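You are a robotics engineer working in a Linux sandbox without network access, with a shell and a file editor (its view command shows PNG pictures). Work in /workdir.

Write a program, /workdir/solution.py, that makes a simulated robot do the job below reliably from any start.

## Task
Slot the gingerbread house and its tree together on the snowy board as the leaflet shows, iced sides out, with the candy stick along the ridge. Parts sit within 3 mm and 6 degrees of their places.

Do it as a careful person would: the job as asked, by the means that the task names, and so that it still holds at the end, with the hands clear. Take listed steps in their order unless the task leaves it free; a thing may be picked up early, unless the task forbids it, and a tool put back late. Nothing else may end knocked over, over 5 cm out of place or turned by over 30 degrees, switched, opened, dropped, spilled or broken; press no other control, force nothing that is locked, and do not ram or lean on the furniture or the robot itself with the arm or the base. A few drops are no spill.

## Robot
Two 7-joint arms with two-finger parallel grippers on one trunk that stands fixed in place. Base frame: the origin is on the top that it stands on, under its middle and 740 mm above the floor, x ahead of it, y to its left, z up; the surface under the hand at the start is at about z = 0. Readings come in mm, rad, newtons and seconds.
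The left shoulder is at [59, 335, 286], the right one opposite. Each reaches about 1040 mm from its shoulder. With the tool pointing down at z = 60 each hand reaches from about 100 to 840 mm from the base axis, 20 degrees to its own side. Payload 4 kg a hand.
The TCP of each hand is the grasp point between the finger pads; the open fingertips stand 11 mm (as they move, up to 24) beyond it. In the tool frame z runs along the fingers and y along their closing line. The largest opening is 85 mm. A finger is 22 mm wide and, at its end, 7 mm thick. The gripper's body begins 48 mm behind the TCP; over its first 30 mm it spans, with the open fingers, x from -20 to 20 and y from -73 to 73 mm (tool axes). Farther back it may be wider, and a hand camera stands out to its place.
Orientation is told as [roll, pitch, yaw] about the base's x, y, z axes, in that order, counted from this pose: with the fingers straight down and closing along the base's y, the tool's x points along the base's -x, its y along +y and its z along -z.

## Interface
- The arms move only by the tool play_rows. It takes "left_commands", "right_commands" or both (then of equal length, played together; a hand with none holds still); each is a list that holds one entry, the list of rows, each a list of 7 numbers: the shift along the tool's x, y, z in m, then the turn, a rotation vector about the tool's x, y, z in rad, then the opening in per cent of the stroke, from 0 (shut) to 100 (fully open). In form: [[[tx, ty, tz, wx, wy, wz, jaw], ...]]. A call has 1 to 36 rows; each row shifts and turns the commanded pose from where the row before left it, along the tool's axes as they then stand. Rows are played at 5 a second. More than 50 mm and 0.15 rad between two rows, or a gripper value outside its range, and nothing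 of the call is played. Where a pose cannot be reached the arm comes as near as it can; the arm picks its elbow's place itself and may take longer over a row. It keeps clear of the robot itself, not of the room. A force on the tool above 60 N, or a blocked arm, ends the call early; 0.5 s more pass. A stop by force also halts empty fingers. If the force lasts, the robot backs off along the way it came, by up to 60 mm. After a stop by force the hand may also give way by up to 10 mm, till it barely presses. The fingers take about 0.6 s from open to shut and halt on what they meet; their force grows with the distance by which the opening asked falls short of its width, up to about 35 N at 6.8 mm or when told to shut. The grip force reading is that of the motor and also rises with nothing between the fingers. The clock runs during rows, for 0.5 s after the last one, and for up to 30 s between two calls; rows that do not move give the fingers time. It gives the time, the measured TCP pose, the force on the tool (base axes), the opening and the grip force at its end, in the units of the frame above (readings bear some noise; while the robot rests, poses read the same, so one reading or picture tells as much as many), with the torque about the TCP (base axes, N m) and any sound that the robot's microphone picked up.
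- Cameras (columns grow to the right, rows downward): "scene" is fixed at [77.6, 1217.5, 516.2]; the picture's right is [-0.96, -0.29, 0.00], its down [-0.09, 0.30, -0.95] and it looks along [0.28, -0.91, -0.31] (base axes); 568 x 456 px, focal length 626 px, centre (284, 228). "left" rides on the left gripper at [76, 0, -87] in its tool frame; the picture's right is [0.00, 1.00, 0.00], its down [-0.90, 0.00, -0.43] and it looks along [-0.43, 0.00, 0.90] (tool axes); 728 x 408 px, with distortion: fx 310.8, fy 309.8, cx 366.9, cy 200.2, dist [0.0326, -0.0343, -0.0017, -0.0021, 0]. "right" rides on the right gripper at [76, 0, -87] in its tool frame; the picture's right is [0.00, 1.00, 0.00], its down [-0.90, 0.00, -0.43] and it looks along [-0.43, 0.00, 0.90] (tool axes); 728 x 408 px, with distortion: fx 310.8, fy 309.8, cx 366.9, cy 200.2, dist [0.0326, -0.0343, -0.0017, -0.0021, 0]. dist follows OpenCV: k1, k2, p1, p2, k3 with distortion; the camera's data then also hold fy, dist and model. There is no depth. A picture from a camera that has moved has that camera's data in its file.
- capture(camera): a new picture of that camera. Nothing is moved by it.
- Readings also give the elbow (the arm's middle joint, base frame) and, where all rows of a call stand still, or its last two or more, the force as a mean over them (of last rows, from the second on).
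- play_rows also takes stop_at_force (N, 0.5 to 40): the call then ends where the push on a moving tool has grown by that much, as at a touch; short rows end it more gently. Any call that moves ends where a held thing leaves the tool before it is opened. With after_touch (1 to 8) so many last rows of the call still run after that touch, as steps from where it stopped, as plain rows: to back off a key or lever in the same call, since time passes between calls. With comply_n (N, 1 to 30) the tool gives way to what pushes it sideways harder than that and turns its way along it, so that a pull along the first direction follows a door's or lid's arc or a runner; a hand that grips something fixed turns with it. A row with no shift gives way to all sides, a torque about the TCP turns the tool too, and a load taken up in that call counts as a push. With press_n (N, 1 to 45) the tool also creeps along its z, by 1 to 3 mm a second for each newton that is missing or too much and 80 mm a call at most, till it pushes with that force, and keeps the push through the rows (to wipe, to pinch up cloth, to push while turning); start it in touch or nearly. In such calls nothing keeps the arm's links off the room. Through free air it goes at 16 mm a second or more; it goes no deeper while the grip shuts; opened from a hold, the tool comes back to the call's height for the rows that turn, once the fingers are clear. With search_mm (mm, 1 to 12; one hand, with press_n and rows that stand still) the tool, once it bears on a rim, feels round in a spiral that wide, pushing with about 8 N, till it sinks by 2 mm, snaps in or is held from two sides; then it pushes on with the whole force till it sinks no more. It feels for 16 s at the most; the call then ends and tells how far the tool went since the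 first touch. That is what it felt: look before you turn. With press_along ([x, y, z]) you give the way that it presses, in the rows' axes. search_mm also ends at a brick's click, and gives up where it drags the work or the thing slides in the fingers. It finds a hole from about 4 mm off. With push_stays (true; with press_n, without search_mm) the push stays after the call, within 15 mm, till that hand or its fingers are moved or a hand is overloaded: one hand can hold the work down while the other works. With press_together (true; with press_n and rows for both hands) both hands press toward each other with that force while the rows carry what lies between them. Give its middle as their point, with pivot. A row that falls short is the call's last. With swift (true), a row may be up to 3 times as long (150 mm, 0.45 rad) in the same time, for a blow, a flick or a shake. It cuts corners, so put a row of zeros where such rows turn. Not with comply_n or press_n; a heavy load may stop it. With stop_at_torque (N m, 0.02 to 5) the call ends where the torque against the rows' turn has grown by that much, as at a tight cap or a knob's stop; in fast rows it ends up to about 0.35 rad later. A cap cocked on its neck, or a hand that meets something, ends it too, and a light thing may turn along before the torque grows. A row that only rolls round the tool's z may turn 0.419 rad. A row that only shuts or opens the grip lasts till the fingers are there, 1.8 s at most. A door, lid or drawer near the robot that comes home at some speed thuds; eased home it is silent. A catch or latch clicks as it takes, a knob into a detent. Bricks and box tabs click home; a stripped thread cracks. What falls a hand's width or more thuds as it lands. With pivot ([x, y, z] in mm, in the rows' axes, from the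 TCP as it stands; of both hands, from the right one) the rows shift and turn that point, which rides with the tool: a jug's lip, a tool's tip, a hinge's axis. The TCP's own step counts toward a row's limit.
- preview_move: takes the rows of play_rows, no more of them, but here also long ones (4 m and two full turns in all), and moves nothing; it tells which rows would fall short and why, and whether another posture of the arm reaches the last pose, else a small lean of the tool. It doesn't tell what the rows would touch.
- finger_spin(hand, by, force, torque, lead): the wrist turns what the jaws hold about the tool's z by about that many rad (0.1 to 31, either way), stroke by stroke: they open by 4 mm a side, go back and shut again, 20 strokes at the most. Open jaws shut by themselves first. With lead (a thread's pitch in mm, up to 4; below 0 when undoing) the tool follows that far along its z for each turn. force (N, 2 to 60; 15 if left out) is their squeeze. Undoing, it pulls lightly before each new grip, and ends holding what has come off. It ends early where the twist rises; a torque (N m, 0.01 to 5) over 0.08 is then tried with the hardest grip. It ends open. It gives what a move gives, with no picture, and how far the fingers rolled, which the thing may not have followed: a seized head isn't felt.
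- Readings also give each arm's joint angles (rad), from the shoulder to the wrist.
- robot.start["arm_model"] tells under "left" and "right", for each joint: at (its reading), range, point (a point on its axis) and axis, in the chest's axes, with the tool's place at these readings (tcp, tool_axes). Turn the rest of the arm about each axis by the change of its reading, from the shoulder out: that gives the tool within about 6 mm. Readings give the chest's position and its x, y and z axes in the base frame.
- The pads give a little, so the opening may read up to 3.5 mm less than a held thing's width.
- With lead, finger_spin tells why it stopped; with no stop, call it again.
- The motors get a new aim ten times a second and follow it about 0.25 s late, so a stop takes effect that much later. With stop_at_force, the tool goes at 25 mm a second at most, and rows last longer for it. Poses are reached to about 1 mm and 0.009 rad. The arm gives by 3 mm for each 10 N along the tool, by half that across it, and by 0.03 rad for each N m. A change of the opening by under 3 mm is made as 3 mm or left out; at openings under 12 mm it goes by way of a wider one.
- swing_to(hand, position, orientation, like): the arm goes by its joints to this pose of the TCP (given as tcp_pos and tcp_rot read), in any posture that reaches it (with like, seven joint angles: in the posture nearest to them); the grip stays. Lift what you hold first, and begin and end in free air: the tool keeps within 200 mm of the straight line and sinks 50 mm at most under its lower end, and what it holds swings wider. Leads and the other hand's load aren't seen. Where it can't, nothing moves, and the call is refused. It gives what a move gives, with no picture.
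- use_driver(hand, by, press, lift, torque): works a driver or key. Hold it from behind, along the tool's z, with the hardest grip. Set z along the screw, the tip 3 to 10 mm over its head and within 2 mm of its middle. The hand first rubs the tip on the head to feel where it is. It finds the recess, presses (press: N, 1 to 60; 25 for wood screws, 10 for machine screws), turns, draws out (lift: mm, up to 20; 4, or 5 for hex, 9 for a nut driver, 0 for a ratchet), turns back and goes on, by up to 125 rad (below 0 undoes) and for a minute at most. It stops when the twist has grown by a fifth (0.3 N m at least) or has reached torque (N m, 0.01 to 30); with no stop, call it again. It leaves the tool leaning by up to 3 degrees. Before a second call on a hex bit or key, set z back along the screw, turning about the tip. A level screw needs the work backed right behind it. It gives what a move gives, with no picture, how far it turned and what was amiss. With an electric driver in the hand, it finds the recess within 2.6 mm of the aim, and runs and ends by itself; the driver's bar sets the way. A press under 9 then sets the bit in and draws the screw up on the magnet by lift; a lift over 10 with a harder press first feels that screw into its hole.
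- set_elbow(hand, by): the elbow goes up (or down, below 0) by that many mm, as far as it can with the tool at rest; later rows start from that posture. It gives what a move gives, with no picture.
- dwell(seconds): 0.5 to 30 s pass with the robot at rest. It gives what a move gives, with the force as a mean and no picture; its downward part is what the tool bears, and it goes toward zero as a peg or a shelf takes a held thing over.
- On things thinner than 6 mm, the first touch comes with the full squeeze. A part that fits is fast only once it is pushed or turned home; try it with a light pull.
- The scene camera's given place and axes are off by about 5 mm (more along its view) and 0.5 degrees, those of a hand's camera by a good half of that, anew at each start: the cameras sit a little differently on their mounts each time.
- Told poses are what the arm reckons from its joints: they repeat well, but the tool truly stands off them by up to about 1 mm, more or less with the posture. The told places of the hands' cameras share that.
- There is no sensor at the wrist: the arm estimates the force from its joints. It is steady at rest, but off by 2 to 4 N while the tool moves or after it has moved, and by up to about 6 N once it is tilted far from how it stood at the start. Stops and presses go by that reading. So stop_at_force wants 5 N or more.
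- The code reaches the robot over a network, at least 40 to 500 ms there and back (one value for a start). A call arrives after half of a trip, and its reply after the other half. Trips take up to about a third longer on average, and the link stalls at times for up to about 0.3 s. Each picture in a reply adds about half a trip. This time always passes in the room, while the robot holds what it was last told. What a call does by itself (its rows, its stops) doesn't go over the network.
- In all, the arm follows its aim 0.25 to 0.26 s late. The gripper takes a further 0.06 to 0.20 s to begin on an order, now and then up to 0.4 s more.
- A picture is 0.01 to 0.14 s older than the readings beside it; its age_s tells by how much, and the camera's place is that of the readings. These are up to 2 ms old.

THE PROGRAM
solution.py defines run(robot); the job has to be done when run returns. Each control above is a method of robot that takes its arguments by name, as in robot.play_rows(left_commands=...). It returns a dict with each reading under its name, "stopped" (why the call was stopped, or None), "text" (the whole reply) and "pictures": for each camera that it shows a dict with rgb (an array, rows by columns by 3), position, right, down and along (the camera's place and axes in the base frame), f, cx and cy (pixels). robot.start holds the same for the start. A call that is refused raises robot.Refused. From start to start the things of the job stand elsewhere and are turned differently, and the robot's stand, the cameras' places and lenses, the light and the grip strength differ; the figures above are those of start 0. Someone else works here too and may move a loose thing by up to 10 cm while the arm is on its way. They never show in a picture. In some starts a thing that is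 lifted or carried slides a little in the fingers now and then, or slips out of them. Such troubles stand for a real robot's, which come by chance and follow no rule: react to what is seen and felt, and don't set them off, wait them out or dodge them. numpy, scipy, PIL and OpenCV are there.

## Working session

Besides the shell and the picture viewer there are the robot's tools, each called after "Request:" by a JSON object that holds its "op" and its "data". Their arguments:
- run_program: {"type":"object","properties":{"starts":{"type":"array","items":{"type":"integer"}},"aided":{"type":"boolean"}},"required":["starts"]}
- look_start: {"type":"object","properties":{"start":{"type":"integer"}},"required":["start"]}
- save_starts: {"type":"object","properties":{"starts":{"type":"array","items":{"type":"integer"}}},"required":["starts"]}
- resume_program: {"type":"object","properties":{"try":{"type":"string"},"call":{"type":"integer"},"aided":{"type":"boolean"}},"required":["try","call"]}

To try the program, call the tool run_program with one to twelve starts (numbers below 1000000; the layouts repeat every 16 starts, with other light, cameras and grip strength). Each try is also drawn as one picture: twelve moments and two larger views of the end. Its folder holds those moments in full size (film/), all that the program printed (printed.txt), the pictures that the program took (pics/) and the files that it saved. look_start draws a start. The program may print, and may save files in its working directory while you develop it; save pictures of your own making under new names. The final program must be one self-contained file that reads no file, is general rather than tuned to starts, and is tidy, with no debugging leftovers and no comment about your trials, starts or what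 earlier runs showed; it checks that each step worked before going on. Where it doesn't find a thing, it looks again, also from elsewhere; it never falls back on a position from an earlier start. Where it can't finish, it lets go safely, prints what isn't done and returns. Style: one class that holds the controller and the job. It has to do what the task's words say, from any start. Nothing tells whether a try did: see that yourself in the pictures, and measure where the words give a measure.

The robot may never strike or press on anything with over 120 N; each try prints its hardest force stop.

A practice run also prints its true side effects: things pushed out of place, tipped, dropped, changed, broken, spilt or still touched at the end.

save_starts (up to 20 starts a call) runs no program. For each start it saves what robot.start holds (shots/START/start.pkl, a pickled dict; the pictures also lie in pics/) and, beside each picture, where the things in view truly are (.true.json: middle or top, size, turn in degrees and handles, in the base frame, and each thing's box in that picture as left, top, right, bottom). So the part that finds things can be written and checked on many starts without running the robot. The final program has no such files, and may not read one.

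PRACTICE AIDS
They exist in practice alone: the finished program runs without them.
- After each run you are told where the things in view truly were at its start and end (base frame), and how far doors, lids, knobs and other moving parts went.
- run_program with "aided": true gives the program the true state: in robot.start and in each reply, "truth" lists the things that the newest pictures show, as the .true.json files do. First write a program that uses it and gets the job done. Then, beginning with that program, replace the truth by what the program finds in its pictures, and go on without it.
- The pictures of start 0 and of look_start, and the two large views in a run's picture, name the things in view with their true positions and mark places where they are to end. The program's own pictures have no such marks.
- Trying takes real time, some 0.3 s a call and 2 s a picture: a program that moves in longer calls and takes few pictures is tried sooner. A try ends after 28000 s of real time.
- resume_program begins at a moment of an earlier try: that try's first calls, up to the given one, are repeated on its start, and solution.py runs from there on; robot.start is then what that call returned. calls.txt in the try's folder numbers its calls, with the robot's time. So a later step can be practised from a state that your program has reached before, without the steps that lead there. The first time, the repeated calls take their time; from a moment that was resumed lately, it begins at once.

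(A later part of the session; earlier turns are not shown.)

```bash
cd /workdir; cat src/a_head.py src/b_shapes.py src/c_vision.py
```

```text
"""Builds the slot-together gingerbread house and its tree on the snowy board.

Lengths are in mm and angles in rad; a pose is a 4 x 4 matrix.  Parts are found by fitting their
outlines to the pictures of the hand cameras, and are slotted in under a guard on the force.
"""
from types import SimpleNamespace as Record

import cv2
import numpy as np
from scipy.spatial.transform import Rotation

HANDS = ("left", "right")
OTHER = {"left": "right", "right": "left"}
X, Y, Z = np.eye(3)
DOWN = np.diag([-1.0, 1.0, -1.0, 1.0])       # the tool's axes with the fingers straight down
DEG = np.pi / 180


# ---------------------------------------------------------------------------------- poses

def shift(x=0.0, y=0.0, z=0.0):
    pose = np.eye(4)
    pose[:3, 3] = x, y, z
    return pose


def turn(rotation_vector):
    pose = np.eye(4)
    pose[:3, :3] = cv2.Rodrigues(np.asarray(rotation_vector, float))[0]
    return pose


def inverse(pose):
    return np.linalg.inv(pose)


def apply(pose, points):
    return points @ pose[:3, :3].T + pose[:3, 3]


def rotation_vector(pose):
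    return Rotation.from_matrix(pose[..., :3, :3]).as_rotvec()


def offset(six):
    """The pose with this shift (three numbers) and rotation vector (three more)."""
    return shift(*six[:3]) @ turn(six[3:])


def difference(a, b):
    """The six numbers that lead from pose a to pose b, in the axes of a."""
    step = inverse(a) @ b
    return np.r_[step[:3, 3], rotation_vector(step)]


def norm(vectors):
    return np.linalg.norm(vectors, axis=-1)


def unit(vectors):
    return vectors / np.maximum(norm(vectors), 1e-9)[..., None]


def altered(record, **changes):
    return Record(**{**vars(record), **changes})


def wrap(angle):
    return (angle + np.pi) % (2 * np.pi) - np.pi


def at_height(pose, z):
    return shift(z=z - pose[2, 3]) @ pose


def on_table(pose):
    return shift(*pose[:2, 3]) @ turn(Z * np.arctan2(pose[1, 0], pose[0, 0]))


def tool_coordinates(pose):
    """A tool pose as position, lean (a level rotation vector) and heading."""
    axis = np.cross(-Z, pose[:3, 2])
    lean = unit(axis) * np.arctan2(norm(axis), -pose[2, 2])
    upright = turn(-lean) @ pose @ DOWN
    return np.r_[pose[:3, 3], lean[:2], np.arctan2(upright[1, 0], upright[0, 0])]


def tool_poses(coordinates):
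    """The poses of many such coordinates."""
    rows = coordinates.reshape(-1, 6)
    turns = (Rotation.from_rotvec(np.c_[rows[:, 3:5], np.zeros(len(rows))])
             * Rotation.from_rotvec(rows[:, 5:] * Z))
    poses = np.tile(np.eye(4), (len(rows), 1, 1))
    poses[:, :3, :3] = turns.as_matrix() @ DOWN[:3, :3]
    poses[:, :3, 3] = rows[:, :3]
    return poses.reshape(coordinates.shape[:-1] + (4, 4))


# ---------------------------------------------------------------------------------- shapes
# A shape is a list of prisms.  An upright plate has x along it and z up from the middle of its
# foot; its iced face looks along -y.  A roof has z out of its iced face and y along the ridge.

THICK = 7.0
SLOT = 4.3                                   # half a slot's width
PITCH = 40 * DEG                             # of the roof
PEAK = 108.5                                 # of a gable, over its foot
PEG = 47.0                                   # from the peak to a peg's middle, along the slope
STRIPE = 18.0                                # from one red stripe of the candy stick to the next
SPIRAL = 107                                 # the length of the stick that is striped
SNOW = 14.0                                  # the top of the snowy board
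TRAY = 8.0                                   # the top of the boards that the parts come on
UPRIGHT = turn(X * np.pi / 2)
ALONG_X = turn(Y * np.pi / 2)


def prism(outline, thickness, frame, colour=None, role="body", spacing=3.0):
    """An outline (counter-clockwise) drawn out to both sides of the x-y plane of a frame.

    Its role is "body", or "mark" for icing and holes, which show on a body of the given colour.
    Points along its edges are kept with the normals of the two faces that meet there.
    """
    corners = np.array(outline, float)
    sides = np.roll(corners, -1, 0) - corners
    along = np.c_[unit(sides), np.zeros(len(sides))]
    out = np.cross(along, Z)
    edges = []
    for i, length in enumerate(norm(sides)):
        start, count = np.r_[corners[i], 0], max(1, round(length / spacing))
        for cap in (1, -1) if thickness else (1,):
            for part in (np.arange(count) + 0.5) / count:
                point = start + along[i] * length * part + Z * cap * thickness / 2
                edges.append((point, along[i], Z * cap, out[i]))
        if thickness and np.cross(along[i - 1], along[i])[2] > 0.01:
            count = max(2, round(thickness / spacing))
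            for part in (np.arange(count) + 0.5) / count - 0.5:
                edges.append((start + Z * thickness * part, Z, out[i - 1], out[i]))
    edges = np.array(edges) @ frame[:3, :3].T
    edges[:, 0] += frame[:3, 3]
    hull = apply(frame, np.vstack([np.c_[corners, np.full(len(corners), cap * thickness / 2)]
                                   for cap in (1, -1)]))
    return Record(corners=corners, sides=sides, half=thickness / 2, frame=frame, colour=colour,
                  role=role, edges=edges, hull=hull)


def box(x, y):
    return [(x, -y), (x, y), (-x, y), (-x, -y)]


def disc(radius, corners=12):
    angles = np.arange(corners) * 2 * np.pi / corners
    return radius * np.c_[np.cos(angles), np.sin(angles)]


def rounded_box(x, y, radius):
    return [(sx * (x - radius) + radius * np.cos(a), sy * (y - radius) + radius * np.sin(a))
            for k, (sx, sy) in enumerate([(1, 1), (-1, 1), (-1, -1), (1, -1)])
            for a in (k + np.linspace(0, 1, 7)) * np.pi / 2]


def mirrored(right_half):
    return right_half + [(-x, z) for x, z in right_half[::-1] if x]


def slot(x, mouth, end):
    """A slot with a bevelled mouth, as an outline passes it from left to right."""
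    neck = mouth + np.sign(end - mouth) * 5
    return [(x - SLOT - 2.5, mouth), (x - SLOT, neck), (x - SLOT, end),
            (x + SLOT, end), (x + SLOT, neck), (x + SLOT + 2.5, mouth)]


def on_slope(down, out):
    """The point of a gable so far down its slope and so far out from it."""
    return (down * np.cos(PITCH) + out * np.sin(PITCH),
            PEAK - down * np.sin(PITCH) + out * np.cos(PITCH))


def make_shapes():
    peg = [on_slope(PEG + down, out)
           for down, out in [(8, 0), (8, 7), (5, 12.2), (-5, 12.2), (-8, 7), (-8, 0)]]
    boughs = [(30, 0), (30, 9), (19.4, 26), (24.6, 26), (13.6, 47), (17.5, 47)]
    plates = {
        "wall": ("brown", [(58, 0), (58, 60)] + slot(40, 60, 30)[::-1]),
        "gable": ("brown", slot(45, 0, 30.5) + [(63, 0), (63, 56)] + peg + [(0, PEAK)]),
        "short tree": ("green", boughs + [(10.2, 64)] + slot(0, 64, 32)[:2:-1]),
        "tall tree": ("green", slot(0, 0, 32.5)[3:] + boughs + [(0.8, 86)]),
    }
    shapes = {kind: [prism(mirrored(half), THICK, UPRIGHT, colour, spacing=2.5)]
              for kind, (colour, half) in plates.items()}
    shapes["roof"] = [prism(box(46, 62), THICK, shift(z=THICK / 2), "brown"),
                      prism(disc(11, 24), 13, shift(z=13.5))]
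    shapes["roof"] += [prism(disc(3.5, 8), 0, shift(x, y, THICK + 0.7), "brown", "mark")
                       for x in (-28, 28) for y in (-48, -24, 0, 24, 48)]
    shapes["candy"] = [prism(disc(5, 16), 110, ALONG_X, "red")]
    shapes["board"] = [prism(box(130, 90), 12, shift(z=6), "red", spacing=6),
                       prism(rounded_box(122.4, 82.2, 20), 0, shift(z=SNOW), "red", "mark", 6)]
    return shapes


def make_places():
    """Where the leaflet puts the parts, in the frame of the snowy board and in its order."""
    house, tree = shift(-35, 0, SNOW), shift(88, -40, SNOW)
    both = [house, house @ turn(Z * np.pi)]
    x, z = on_slope(PEG, 0)
    return {
        "wall": [side @ shift(45) @ turn(Z * np.pi / 2) for side in both],
        "gable": [side @ shift(y=-40) for side in both],
        "roof": [side @ shift(x, 0, z) @ turn(Y * PITCH) for side in both],
        "candy": [house @ shift(z=PEAK + 4.6) @ turn(Z * np.pi / 2)],
        "short tree": [tree @ turn(Z * np.pi / 2)],
        "tall tree": [tree],
    }


SHAPES = make_shapes()
PLACES = make_places()
PLATES = ("wall", "gable", "short tree", "tall tree")
COLOURS = {kind: shape[0].colour for kind, shape in SHAPES.items()}
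HULLS = {kind: np.vstack([p.hull for p in shape]) for kind, shape in SHAPES.items()}
HOLDERS = {kind: [prism(box(length, 13), 12, shift(z=TRAY + 6))] for kind, length in zip(PLATES, (31, 31, 9, 9))}
EITHER_WAY = {kind: [np.eye(4)] + [turn(Z * np.pi)] * (kind not in ("wall", "gable", "board"))
              for kind in SHAPES}


def outline_distance(solid, flat):
    """How far points of a prism's own plane lie outside its outline; below 0 inside."""
    rel = flat[:, None] - solid.corners
    part = np.clip((rel * solid.sides).sum(-1) / (solid.sides ** 2).sum(-1), 0, 1)
    distance = norm(rel - part[..., None] * solid.sides).min(1)
    height = rel[..., 1] / np.where(solid.sides[:, 1] == 0, 1e-9, solid.sides[:, 1])
    crossings = (height >= 0) & (height < 1) & (rel[..., 0] < height * solid.sides[:, 0])
    return np.where(crossings.sum(1) % 2, -distance, distance)


def distance_to(shape, pose, points):
    """How far points lie from the bodies of a shape; below 0 inside."""
    nearest = np.full(len(points), np.inf)
    for solid in shape:
        if solid.role == "body":
            local = apply(inverse(pose @ solid.frame), points)
            apart = np.c_[outline_distance(solid, local[:, :2]), abs(local[:, 2]) - solid.half]
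            nearest = np.minimum(nearest, norm(np.maximum(apart, 0)) + np.minimum(apart.max(1), 0))
    return nearest


# ---------------------------------------------------------------------------------- pictures

def ramp(values, low, high):
    return np.clip((values - low) / (high - low), 0, 1)


def camera_pose(picture):
    told = shift(*picture["position"])
    told[:3, :3] = np.transpose([picture["right"], picture["down"], picture["along"]])
    return shift(*picture["position"]) @ turn(rotation_vector(told))


def make_view(picture, hand, tool, mount, opening):
    """A hand's picture with its camera's pose, maps of the colours sought, and the hand in it."""
    rgb = picture["rgb"].astype(np.float32)
    logs = np.log(cv2.GaussianBlur(rgb, (0, 0), 0.7) + 8)
    tints = -np.diff(logs)
    light = logs[::4, ::4, 1] >= np.percentile(logs[::4, ::4, 1], 60)
    tints -= np.median(tints[::4, ::4][light], 0)
    tints *= 1 + 0.7 * ramp(logs[..., 1:2], 4.6, 5.4)        # bright light washes the colours out
    warm, yellow = tints[..., 0], tints[..., 1]
    colours = {"brown": ramp(warm, 0.23, 0.39) * ramp(yellow - 0.2 * warm, 0.03, 0.15),
               "red": ramp(warm, 0.12, 0.4) * ramp(yellow - 0.2 * warm, 0.08, 0.0),
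               "green": ramp(-warm, 0.12, 0.35) * ramp(yellow, 0.05, 0.25),
               "blue": ramp(-warm - yellow, -0.2, 0.3)}
    balls = hand_balls(opening)
    return Record(image=cv2.GaussianBlur((rgb / 255) ** 1.5, (0, 0), 0.7), colours=colours, hand=hand,
                  tool=tool, pose=tool @ mount, balls=np.c_[apply(tool, balls[:, :3]), balls[:, 3]],
                  focal=np.array([picture["f"], picture["fy"]]), dist=np.array(picture["dist"]),
                  centre=np.array([picture["cx"], picture["cy"]]), size=np.array(rgb.shape[1::-1]))


def project(view, points):
    """The pixels of points, and which of them lie within the picture."""
    local = (points - view.pose[:3, 3]) @ view.pose[:3, :3]
    depth = np.maximum(local[..., 2], 1)
    x, y = local[..., 0] / depth, local[..., 1] / depth
    square = x * x + y * y
    k1, k2, p1, p2, k3 = view.dist
    r2 = np.minimum(square, 2.2)
    gain = 1 + r2 * (k1 + r2 * (k2 + r2 * k3)) + 2 * (p1 * y + p2 * x)
    pixels = np.stack([x * gain + p2 * r2, y * gain + p1 * r2], -1) * view.focal + view.centre
    within = (local[..., 2] > 20) & (square < 2.2) & ((pixels > 3) & (pixels < view.size - 4)).all(-1)
    return np.clip(pixels, -3000, 3000), within


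def lens(view):
    return np.array([[view.focal[0], 0, view.centre[0]], [0, view.focal[1], view.centre[1]], [0, 0, 1]])


def rays(view, pixels):
    flat = cv2.undistortPoints(pixels.astype(float)[:, None], lens(view), view.dist)[:, 0]
    return np.c_[flat, np.ones(len(flat))] @ view.pose[:3, :3].T


def sample(image, pixels):
    """The values of an image at pixels given in rows and columns."""
    return cv2.remap(image, pixels.astype(np.float32), None, cv2.INTER_LINEAR, borderMode=cv2.BORDER_REPLICATE)


def cross2(a, b):
    return a[..., 0] * b[..., 1] - a[..., 1] * b[..., 0]


def hidden(view, points, things):
    """Which points the hand or one of the things hides from the camera."""
    eye = view.pose[:3, 3]
    length, way = norm(points - eye), unit(points - eye)

    def behind(centres, radii):
        along = way @ (centres - eye).T
        return (norm(centres - eye) ** 2 - along ** 2 < radii ** 2) & (along > 0) & (along - radii < length[:, None])

    result = behind(view.balls[:, :3], view.balls[:, 3]).any(1)
    for thing in things:
        for solid in SHAPES[thing.kind]:
            if solid.role != "body":
                continue
            middle = solid.hull.mean(0)
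            near = ~result & behind(apply(thing.pose, middle[None]), norm(solid.hull - middle).max(keepdims=True))[:, 0]
            if not near.any():
                continue
            local = inverse(thing.pose @ solid.frame)
            start = apply(local, points[near])
            span = apply(local, eye) - start
            faces = (np.array([-solid.half, solid.half]) - start[:, 2:]) / (span[:, 2:] + 1e-9)
            enter, leave = np.maximum(faces.min(1), 0), np.minimum(faces.max(1), 1)
            rel = solid.corners - start[:, None, :2]
            across = cross2(span[:, None], solid.sides) + 1e-9
            along_ray, along_side = cross2(rel, solid.sides) / across, cross2(rel, span[:, None]) / across
            cuts = (along_side >= 0) & (along_side < 1) & (along_ray > enter[:, None])
            result[near] = (enter < leave) & ((cuts.sum(1) % 2 == 1) | (cuts & (along_ray < leave[:, None])).any(1))
    return result


def visible_edges(view, thing, others):
    """A thing's edge points that show in a view: point, tangent, way out, and what kind of edge.

    The kind is 1 for an outline, with the thing's colour inside; -1 for a mark, with that colour
    outside; 0 for an edge with that colour on both sides, or of a piece without one colour.
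    """
    eye = apply(inverse(thing.pose), view.pose[:3, 3])
    found = []
    for solid in SHAPES[thing.kind]:
        edges = solid.edges
        sight = unit(eye - edges[:, 0])
        facing = (edges[:, 2:] * sight[:, None]).sum(-1)
        if solid.role == "mark":
            out, kind, shows = edges[:, 3], -np.ones(len(edges)), facing[:, 0] > 0.25
        else:
            out, crease = edges[:, 2] + edges[:, 3], facing.min(1) > 0
            sharp = (edges[:, 2] * edges[:, 3]).sum(1) < 0.8
            kind = 1.0 * (~crease & (solid.colour is not None))
            shows = np.where(crease, sharp & (facing.min(1) > 0.12), facing.max(1) > 0)
        shows &= abs((edges[:, 1] * sight).sum(1)) < 0.95
        found.append(np.c_[edges[:, 0], edges[:, 1], unit(out), kind][shows])
    found = np.vstack(found)
    found = found[project(view, apply(thing.pose, found[:, :3]))[1]]
    found = found[~hidden(view, apply(thing.pose, found[:, :3] + 0.5 * found[:, 6:9]), [thing] + others)]
    beside = apply(thing.pose, found[:, :3] + 2 * found[:, 6:9])
    alike = [other for other in others if COLOURS[other.kind] == COLOURS[thing.kind] != "red"]
    if alike:
        found[hidden(view, beside + 200 * unit(beside - view.pose[:3, 3]), alike) & (found[:, 9] > 0), 9] = 0
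    return found


def edge_profiles(view, thing, edges, reach):
    """Looks across each edge, so many pixels to either side, for where the picture has it.

    Gives the places and strengths of the best candidates, the edges' points, and by how many
    pixels an edge moves when its point does.
    """
    points = apply(thing.pose, edges[:, :3])
    pixels = project(view, points)[0]
    slopes = project(view, points[:, None] + 0.1 * np.eye(3))[0] * 10 - pixels[:, None] * 10
    tangent, out = (np.einsum("ni,nij->nj", edges[:, k:k + 3] @ thing.pose[:3, :3].T, slopes) for k in (3, 6))
    normal = unit(tangent[:, ::-1] * [1, -1])
    normal *= np.where((normal * out).sum(1) < 0, -1, 1)[:, None]
    steps = np.arange(-reach - 7, reach + 8)
    line = pixels[:, None] + normal[:, None] * steps[:, None]
    profile = sample(view.image, line)
    colour = sample(view.colours[COLOURS[thing.kind]], line)
    change = norm(profile[:, 7:-5] - profile[:, 5:-7])
    before, here, after = change[:, :-2], change[:, 1:-1], change[:, 2:]
    peak = (here >= before) & (here > after)
    place = steps[7:-7] + np.clip((before - after) / (2 * (before + after - 2 * here) - 1e-6), -0.5, 0.5)
    count = 2 * reach + 1
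    inner, outer = (np.mean([colour[:, 7 + side * k:7 + side * k + count] for k in (2, 2, 3, 5, 7)], 0)
                    for side in (-1, 1))
    kind = edges[:, 9:]
    own, other = np.where(kind < 0, outer, inner), np.where(kind < 0, inner, outer)
    likely = np.where(kind == 0, 0.3 * ramp(own + other, -0.5, 1), np.maximum(own * (1 - 0.8 * other), 0.2 if thing.kind == "candy" else 0.04))
    strength = peak * likely * ramp(here / (norm(profile[:, 7:-7]) ** 0.7 + 0.02), 0.03, 0.3)
    best = np.argsort(-strength, 1)[:, :4]
    pull = np.einsum("nij,nj->ni", slopes, normal)
    return np.take_along_axis(place, best, 1), np.take_along_axis(strength, best, 1), points, pull


def leverage(frame, points, pull):
    """How edges at these points move in the picture as they are shifted and turned in a frame."""
    local = pull @ frame[:3, :3]
    return np.c_[local, np.cross(apply(inverse(frame), points), local)]


def fit(views, thing, spread, others=(), reaches=(12, 5, 3), mounts=()):
    """Moves a thing, by about the spread in its own axes, till its edges lie on those seen.

    Blur lets a colour grow or shrink by part of a pixel, which is fitted along; so are the mounts
    of the cameras that are given.  The thing is left with the count of the outline points that
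    show, and with the support: the share of them that the pictures have.
    """
    stiffness = np.array([np.r_[spread, 0.6]] + [[3, 3, 4, 0.006, 0.006, 0.006, 1]] * 2).ravel() ** -2.0
    gone, others = np.zeros((3, 7)), [other for other in others if other is not thing]
    thing.shown, thing.support = 0, 0.0
    for reach in reaches:
        blocks = []
        for view in views:
            if view.hand in mounts:
                view = altered(view, pose=view.tool @ mounts[view.hand])
            edges = visible_edges(view, thing, others)
            if len(edges):
                place, strength, points, pull = edge_profiles(view, thing, edges, reach)
                slope = np.zeros((len(edges), 3, 7))
                slope[:, 0] = np.c_[leverage(thing.pose, points, pull), edges[:, 9]]
                if view.hand in mounts:
                    slope[:, 1 + HANDS.index(view.hand), :6] = -leverage(view.pose, points, pull)
                blocks.append((place - edges[:, 9:] * gone[0, 6], strength,
                               slope.reshape(len(edges), -1), edges[:, 9] != 0))
        if not blocks:
            return
        place, strength, slope, outline = map(np.concatenate, zip(*blocks))
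        step = np.zeros(len(stiffness))
        for width in np.geomspace(reach / 2, max(0.7, reach / 8), 8):
            miss = place - (slope @ step)[:, None]
            belief = strength * np.exp(-0.5 * (miss / width) ** 2)
            weight = strength * belief / (belief.sum(1, keepdims=True) + 0.1) / (1 + width)
            normal = slope.T @ (slope * weight.sum(1)[:, None]) + np.diag(stiffness)
            step += np.linalg.solve(normal, slope.T @ (weight * miss).sum(1) - stiffness * (gone.ravel() + step))
        gone += step.reshape(gone.shape)
        found = (ramp(strength, 0.05, 0.15) * (abs(place - (slope @ step)[:, None]) < 1.3)).max(1)
        thing.shown, thing.support = outline.sum(), found[outline].sum() / max(outline.sum(), 1)
        move, *nudges = [offset(row[:6]) for row in step.reshape(gone.shape)]
        thing.pose = thing.pose @ move
        for hand in mounts:
            mounts[hand] = mounts[hand] @ nudges[HANDS.index(hand)]
```

```bash
cd /workdir; cat src/c_search.py src/d_arm.py; cat build.sh
```

```text
# ---------------------------------------------------------------------------------- finding things

def make_probes(kind, count=36):
    """Points on a thing that show its colour, and as many just beside it."""
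    solid = SHAPES[kind][0]
    if kind == "candy":
        along = np.linspace(-52, 52, count)
        beside = np.c_[along, np.resize([11, -11], count), 0 * along]
        beside[::4] = np.outer(np.resize([63, -63, 68, -68], len(beside[::4])), X)
        return np.vstack([np.outer(along, X), beside])
    random = np.random.default_rng(0)
    flat = random.uniform(solid.corners.min(0) - 20, solid.corners.max(0) + 20, (6000, 2))
    depth = -outline_distance(solid, flat)
    on, beside = (depth > 2.5) & (depth < 16), (depth < -4) & (depth > -9)
    if kind == "board":
        on, beside = abs(depth - 4) < 2, abs(abs(depth - 2) - 18) < 2
    flat = np.vstack([flat[on][:count], flat[beside][:count]])
    return apply(solid.frame, np.c_[flat, np.full(len(flat), solid.half * (kind == "board"))])


PROBES = {kind: make_probes(kind) for kind in SHAPES}
MIDDLE = {kind: (hull.min(0) + hull.max(0)) / 2 for kind, hull in HULLS.items()}


def chart(view, kind, known):
    """A view without distortion: its projection, and a map of where the colour of a kind shows.

    The map has a second layer that tells where neither the hand nor a known thing is.
    """
    colour = view.colours[COLOURS[kind]]
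    if kind in ("wall", "gable", "roof"):
        colour = np.maximum(colour, cv2.erode(view.colours["red"], np.ones((5, 5))))
    if kind == "candy":
        colour = ramp(colour, 0.05, 0.45)
    size = {"candy": 9, "roof": 13}.get(kind, 5)
    colour = cv2.morphologyEx(colour, cv2.MORPH_CLOSE, cv2.getStructuringElement(cv2.MORPH_ELLIPSE, (size, size)))
    free = np.ones(colour.shape, np.uint8)
    for thing in sorted(known, key=lambda thing: thing.kind != "board"):
        for solid in SHAPES[thing.kind]:
            pixels, within = project(view, apply(thing.pose, solid.hull))
            if within.any() and (solid.role == "body" or thing.kind == "board"):
                cv2.fillConvexPoly(free, cv2.convexHull(pixels.round().astype(np.int32)), int(solid.role == "mark"))
    for ball, pixel in zip(view.balls, project(view, view.balls[:, :3])[0]):
        depth = (ball[:3] - view.pose[:3, 3]) @ view.pose[:3, 2]
        if depth > 2.5 * ball[3]:
            cv2.circle(free, pixel.astype(int).tolist(), int(1.2 * ball[3] * view.focal[0] / depth), 0, -1)
    layers = cv2.GaussianBlur(np.dstack([colour * free, free]).astype(np.float32), (0, 0), 1.2)
    matrix = lens(view)
    return Record(projection=(matrix @ inverse(view.pose)[:3]).astype(np.float32),
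                  layers=cv2.undistort(layers, matrix, view.dist), view=view, seeds=np.argwhere(colour * free > 0.7))


def contrast(charts, kind, poses):
    """How much better than nothing a thing at each of these poses explains the charts."""
    probes = np.c_[PROBES[kind], np.ones(len(PROBES[kind]))].astype(np.float32).T
    half, poses = probes.shape[1] // 2, poses.astype(np.float32)
    total = np.zeros(len(poses))
    for own in charts:
        image = ((own.projection @ poses).reshape(-1, 4) @ probes).reshape(len(poses), 3, -1)
        depth = np.where(image[:, 2] > 20, image[:, 2], np.float32(1e-3))
        values = cv2.remap(own.layers, image[:, 0] / depth, image[:, 1] / depth, cv2.INTER_NEAREST)
        on, beside = values[:, :half].mean(1), values[:, half:].mean(1)
        total += on[:, 0] - 0.35 * on[:, 1] - beside[:, 0]
    return total


def settle(kind, turns, ground):
    """The height of a thing's middle when it rests, so turned, on that ground."""
    return ground - (turns[:, 2] @ (HULLS[kind] - MIDDLE[kind]).T).min(1)


def mismatch(kind, pose, other):
    """How far the corners of a shape at one pose lie from those at another, whichever way round."""
    corners = apply(pose, HULLS[kind])
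    return min(norm(corners - apply(other @ turn(Z * angle), HULLS[kind])).max() for angle in (0, np.pi))


def guesses(kind, views, known, fallen):
    """The likeliest poses of a thing: as it comes, or fallen and lying in any way."""
    random = np.random.default_rng(len(views))
    charts = [chart(view, kind, known) for view in views]
    seeded = [own for own in charts if len(own.seeds) > 15]
    if not seeded:
        return []
    each = (12000 if fallen else 6000) // len(seeded)
    eyes = np.repeat([own.view.pose[:3, 3] for own in seeded], each, 0)
    sights = np.vstack([rays(own.view, own.seeds[random.integers(len(own.seeds), size=each), ::-1]) for own in seeded])
    total = len(eyes)
    tilts = np.zeros((total, 3))
    if fallen and kind != "board":
        tilts[:, 0] = random.choice([-1, 1], total) * np.pi / 2 * (kind in PLATES)
        tilts[::2, :2] = random.uniform(-np.pi, np.pi, (total, 2))[::2] * (0.3 if kind == "roof" else [1, 0.5])
    turns = Rotation.from_euler("yxz", np.c_[tilts[:, [1, 0]], random.uniform(-np.pi, np.pi, total)]).as_matrix()
    ground = 0 if kind == "board" else random.uniform(0, SNOW, total) if fallen else TRAY + 12 * (kind == "candy")
    height = settle(kind, turns, ground)
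    arm = np.einsum("nij,nj->ni", turns, PROBES[kind][random.integers(len(PROBES[kind]) // 2, size=total)] - MIDDLE[kind])
    middles = eyes + sights * ((height + arm[:, 2] - eyes[:, 2]) / np.minimum(sights[:, 2], -0.05))[:, None] - arm
    freedom = np.array([1, 1, 0.7, 1, 1, 1] if fallen else [1, 1, 0, 0, 0, 1]) * [1, 1, 1, 0.018, 0.018, 0.018]

    def as_poses():
        poses = np.tile(np.eye(4), (len(turns), 1, 1))
        poses[:, :3, :3], poses[:, :3, 3] = turns, middles - turns @ MIDDLE[kind]
        return poses

    def scores():
        sunk = np.maximum(settle(kind, turns, -2) - middles[:, 2], 0)
        far = norm(np.maximum(abs(middles - WORKSPACE[0]) - WORKSPACE[1], 0))
        return contrast(charts, kind, as_poses()) - 0.05 * (sunk + far)

    score, brood = scores(), 20
    for keep, stride in [(160, 8), (120, 6), (80, 5), (60, 4), (40, 3), (30, 2), (25, 2), (20, 1.5), (20, 1)]:
        order = np.argsort(-score)
        cells = np.c_[middles[order] // 14, abs(turns[order, :2, 0]) // 0.35, turns[order, 2, 1:] // 0.5]
        chosen = order[np.sort(np.unique(cells, axis=0, return_index=True)[1])[:keep * (1 + fallen)]]
        turns, middles = np.repeat(turns[chosen], brood, 0), np.repeat(middles[chosen], brood, 0)
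        steps = random.normal(size=(len(turns), 6)) * freedom * stride
        steps[::brood] = 0
        turns, middles = Rotation.from_rotvec(steps[:, 3:]).as_matrix() @ turns, middles + steps[:, :3]
        score = scores().reshape(-1, brood)
        best = score.argmax(1) + brood * np.arange(len(score))
        turns, middles, score = turns[best], middles[best], score.max(1)
    kept = []
    for index in np.argsort(-score):
        pose = as_poses()[index]
        if score[index] > max(0.15, 0.3 * score.max()) and all(mismatch(kind, pose, other) > 8 for other in kept):
            kept.append(pose)
    return kept[:8 if fallen else 4]


WORKSPACE = np.array([(480, 0, 70), (470, 620, 70)])     # its middle, and half of its size


def shade(views, thing, others, points, colour):
    """The mean of a colour at points of a thing, wherever they show, and how many did."""
    values = []
    for view in views:
        places = apply(thing.pose, points)
        pixels, within = project(view, places)
        shows = within & ~hidden(view, places, [thing] + others)
        values += sample(view.colours[colour], pixels[None])[0][shows].tolist()
    return sum(values) / max(len(values), 1), len(values)


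def read_stripes(views, candy, others):
    """Shifts the candy stick along itself to the middle of its red spiral; tells how plain that is."""
    along = np.arange(-95, 95.1, 0.25)
    red, plain = np.zeros(len(along)), 0.0
    for view in views:
        eye = apply(inverse(candy.pose), view.pose[:3, 3])
        angles = np.arctan2(eye[2], eye[1]) + np.linspace(-1.1, 1.1, 11)
        points = apply(candy.pose, along[:, None, None] * X + 5 * np.c_[0 * angles, np.cos(angles), np.sin(angles)])
        pixels, within = project(view, points)
        shows = within[:, 5] & ~hidden(view, points[:, 5], others)
        inner = shows & (abs(along) < 47)
        if inner.sum() > 120:
            values = sample(view.colours["red"], pixels)
            spiral = np.exp(1j * (2 * np.pi * along[:, None] / STRIPE - angles))
            wave = np.mean((values[inner] - values[inner].mean()) * spiral[inner])
            plain = max(plain, abs(wave) / (values[inner].std() + 0.03))
            stripe = np.cos(np.angle(spiral) - np.angle(wave)) > 0.5
            level = values[inner][stripe[inner]].mean()
            red += shows * abs(wave) * (stripe * (values - level / 2)).sum(1) * (150 / norm(eye)) ** 2
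    match = np.correlate(red, np.ones(4 * SPIRAL + 1), "valid")
    moves = (np.arange(len(match)) - (len(match) - 1) / 2) / 4
    candy.pose = candy.pose @ shift(moves[np.argmax(match - 0.002 * abs(match.max() * moves))])
    return plain


def read_ends(views, candy):
    """Shifts the candy stick along itself till its white ends meet the brown of the roofs behind them."""
    moves = np.arange(-11, 11.1, 0.25)
    match = np.zeros(len(moves))
    for view in views:
        edges = visible_edges(view, candy, [])
        for end in (-1, 1):
            rim = edges[(edges[:, 0] * end > 54.9) & (edges[:, 9] > 0), :3]
            if len(rim) > 2:
                pixels = project(view, apply(candy.pose, rim + moves[:, None, None] * X))[0]
                white = sample(view.image, pixels)[..., 2].mean(1)
                brown = sample(view.colours["brown"], pixels).mean(1)
                fall, rise = (np.correlate(np.pad(values, span, "edge"), np.sign(np.arange(-span, span + 1)) * end / span)
                              for values, span in [(-white / white.max(), 3), (brown, 14)])
                match += np.maximum(fall, 0) * rise
    if match.max() > 0.06:
        candy.pose = candy.pose @ shift(moves[match.argmax()])


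def measure(views, thing, spread, others, reaches=(12, 5, 3)):
    """Fits one thing to the views, and tells whether they show it there."""
    others = [other for other in others if other is not thing]
    fit(views, thing, spread, others, reaches)
    if thing.kind == "candy":
        thing.support *= ramp(read_stripes(views, thing, others), 0.2, 0.45)
        thing.pose = thing.pose @ turn(X * np.arctan2(-thing.pose[2, 1], thing.pose[2, 2]))
        if thing.pose[2, 3] > PEAK:
            read_ends(views, thing)
    return is_seen(thing)


RAILS = np.array([(x + side, y, SNOW + 8) for x in (-80, 10) for side in (-8, 8) for y in range(-24, 25, 6)])
PANES = {"wall": [(x + dx, z) for x in (-17, 17) for dx in (-4, 4) for z in (26, 38)],
         "gable": [(x, z) for x in (-4, 4) for z in (22, 32, 66, 74)]}
UNMOVED = [0.25, 0.25, 0.01, 1e-4, 1e-4, 5e-4]           # spreads, as fit takes them
ON_TABLE = [8, 8, 0.01, 1e-4, 1e-4, 0.05]
NEAR_TABLE = [8, 8, 3, 0.01, 0.01, 0.08]
AS_IT_CAME = [8, 8, 0.03, 0.01, 0.002, 0.08]
ANY_WAY = [8, 8, 8, 0.1, 0.1, 0.1]


def right_way_round(views, thing, others):
    """Turns the board round if its rails say so, or a plate if its icing does; False if unclear."""
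    ways = [Record(kind=thing.kind, pose=thing.pose @ turn(Z * angle)) for angle in (0, np.pi)]
    if thing.kind == "board":
        votes = [shade(views, way, others, RAILS, "blue")[0] * 10 for way in ways]
    elif thing.kind in PANES:
        panes = np.array([(x, -THICK / 2 - 0.6, z) for x, z in PANES[thing.kind]])
        facing = [[view for view in views if unit(apply(inverse(way.pose), view.pose[:3, 3]))[1] < -0.25] for way in ways]
        votes = [(0.55 - brown) * min(count / 4, 2) for brown, count in
                 (shade(own, way, others, panes, "brown") for own, way in zip(facing, ways))]
    else:
        return True
    if abs(votes[0] - votes[1]) < 0.3:
        return False
    thing.pose = ways[np.argmax(votes)].pose
    return True


def middle_of(thing):
    return apply(thing.pose, MIDDLE[thing.kind])


def find(kinds, views, known, fallen=False):
    """Things of these kinds (one for each entry) that the views show beside the known things."""
    wanted, found = list(kinds), []
    while wanted:
        scene, before = known + found, len(found)
        spread = ANY_WAY if fallen else NEAR_TABLE if wanted == ["board"] else AS_IT_CAME
        candidates = [Record(kind=kind, pose=pose, place=None, spread=spread, facing_known=False, hemmed_in=False)
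                      for kind in dict.fromkeys(wanted) for pose in guesses(kind, views, scene, fallen)]
        for thing in candidates:
            measure(views, thing, spread, scene, (8, 4))
        for thing in sorted(candidates, key=lambda thing: -thing.support):
            if thing.kind in wanted and is_seen(thing):
                charts = [chart(view, thing.kind, known + found) for view in views]
                if contrast(charts, thing.kind, thing.pose[None]) > 0.15:
                    wanted.remove(thing.kind)
                    found.append(thing)
        if len(found) == before:
            break
    return found


def is_seen(thing):
    return thing.shown >= 30 and thing.support >= {"candy": 0.4, "roof": 0.45}.get(thing.kind, 0.55)


# ---------------------------------------------------------------------------------- arm and hand

TIP = 24.0                                   # the fingertips of a nearly shut hand, beyond the TCP
WRIST = 310.0                                # from the TCP back to the wrist
REACH = 715.0                                # from the shoulder to the wrist, at the most
ROW_SHIFT, ROW_TURN = 48.0, 0.145            # the longest row
OVER_ALL = 345.0                             # a TCP this high clears the leaflet


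def fingertip(opening):
    return min(TIP, np.sqrt(57.0 ** 2 - (opening / 2 - 5) ** 2) - 32)


def hand_balls(opening):
    """Balls (x, y, z, radius in the tool's frame) that fill the hand and its camera."""
    inner, tip = opening / 2, fingertip(opening)
    finger = [(x, inner + 3.5, tip - 3.5, 3.5) for x in (-6, 6)]
    finger += [(x, inner + 5, tip - back, 5) for x in (-6, 6) for back in (11, 20, 30)]
    finger += [(x, inner + y, tip - back, r) for x in (-7, 7) for y, back, r in [(12, 46, 12), (22, 54, 12)]]
    finger += [(x, 12 + inner / 2, -45, 11) for x in (-8, 8)]
    finger += [(2, 32 + 0.75 * inner, -44, 12), (2, 40 + inner / 2, -56, 14), (0, 42 + inner / 3, -75, 20)]
    body = [(0, 0, -70, 26), (0, 0, -100, 42), (0, 0, -140, 44), (0, 0, -190, 48), (0, 0, -250, 50),
            (82, 0, -101, 23), (55, 0, -118, 14), (-48, 0, -104, 22), (52, 0, -155, 28)]
    return np.array(finger + [(x, -y, z, r) for x, y, z, r in finger] + body, float)


def make_arm(start, hand):
    model, axes = start["arm_model"][hand], np.array(start["chest axes"])
    points = np.array(model["point"]) @ axes + start["chest position"]
    tool = shift(*(np.array(model["tcp"]) @ axes + start["chest position"]))
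    tool[:3, :3] = (np.array(model["tool_axes"]) @ axes).T
    spin = unit(np.array(model["axis"]) @ axes)
    return Record(at=np.array(model["at"]), limits=np.array(model["range"]), points=points, spin=spin,
                  cross=np.cross(np.eye(3), spin[:, None]), tool=tool, shoulder=points[1])


def forward(arm, joints):
    """For many sets of joint angles: tool poses, a point of each joint's axis, and the axes."""
    turned, moved = np.tile(np.eye(3), (len(joints), 1, 1)), np.zeros((len(joints), 3))
    points, axes = [], []
    for i, angle in enumerate((joints - arm.at).T[..., None, None]):
        points.append(turned @ arm.points[i] + moved)
        axes.append(turned @ arm.spin[i])
        turned = turned @ (np.eye(3) + np.sin(angle) * arm.cross[i]
                           + (1 - np.cos(angle)) * (arm.cross[i] @ arm.cross[i]))
        moved = points[-1] - turned @ arm.points[i]
    poses = np.tile(np.eye(4), (len(joints), 1, 1))
    poses[:, :3, :3], poses[:, :3, 3] = turned, moved
    return poses @ arm.tool, np.stack(points, 1), np.stack(axes, 1)


def follow(arm, joints, goals, rounds=2):
    """Brings many arms toward their goals by the least joint motion, as the controller does."""
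    for _ in range(rounds):
        poses, points, axes = forward(arm, joints)
        miss = np.c_[(goals - poses)[:, :3, 3] / 300,
                     np.cross(poses[:, :3, :3], goals[:, :3, :3], axis=1).sum(2) / 2]
        slope = np.concatenate([np.cross(axes, poses[:, None, :3, 3] - points) / 300, axes], 2)
        square = slope.transpose(0, 2, 1) @ slope + 2e-3 * np.eye(6)
        joints = joints + (slope @ np.linalg.solve(square, miss[..., None]))[..., 0]
    return joints, norm(miss), points


def segment_distance(points, start, end):
    part = np.clip((points - start) @ (end - start) / ((end - start) @ (end - start)), 0, 1)
    return norm(points - start - part[..., None] * (end - start))
#!/bin/sh
cd /workdir
cat src/a_head.py src/b_shapes.py src/c_vision.py src/c_search.py src/d_arm.py src/e_class.py src/f_job.py "$@" > solution.py
python3 -m py_compile solution.py
```

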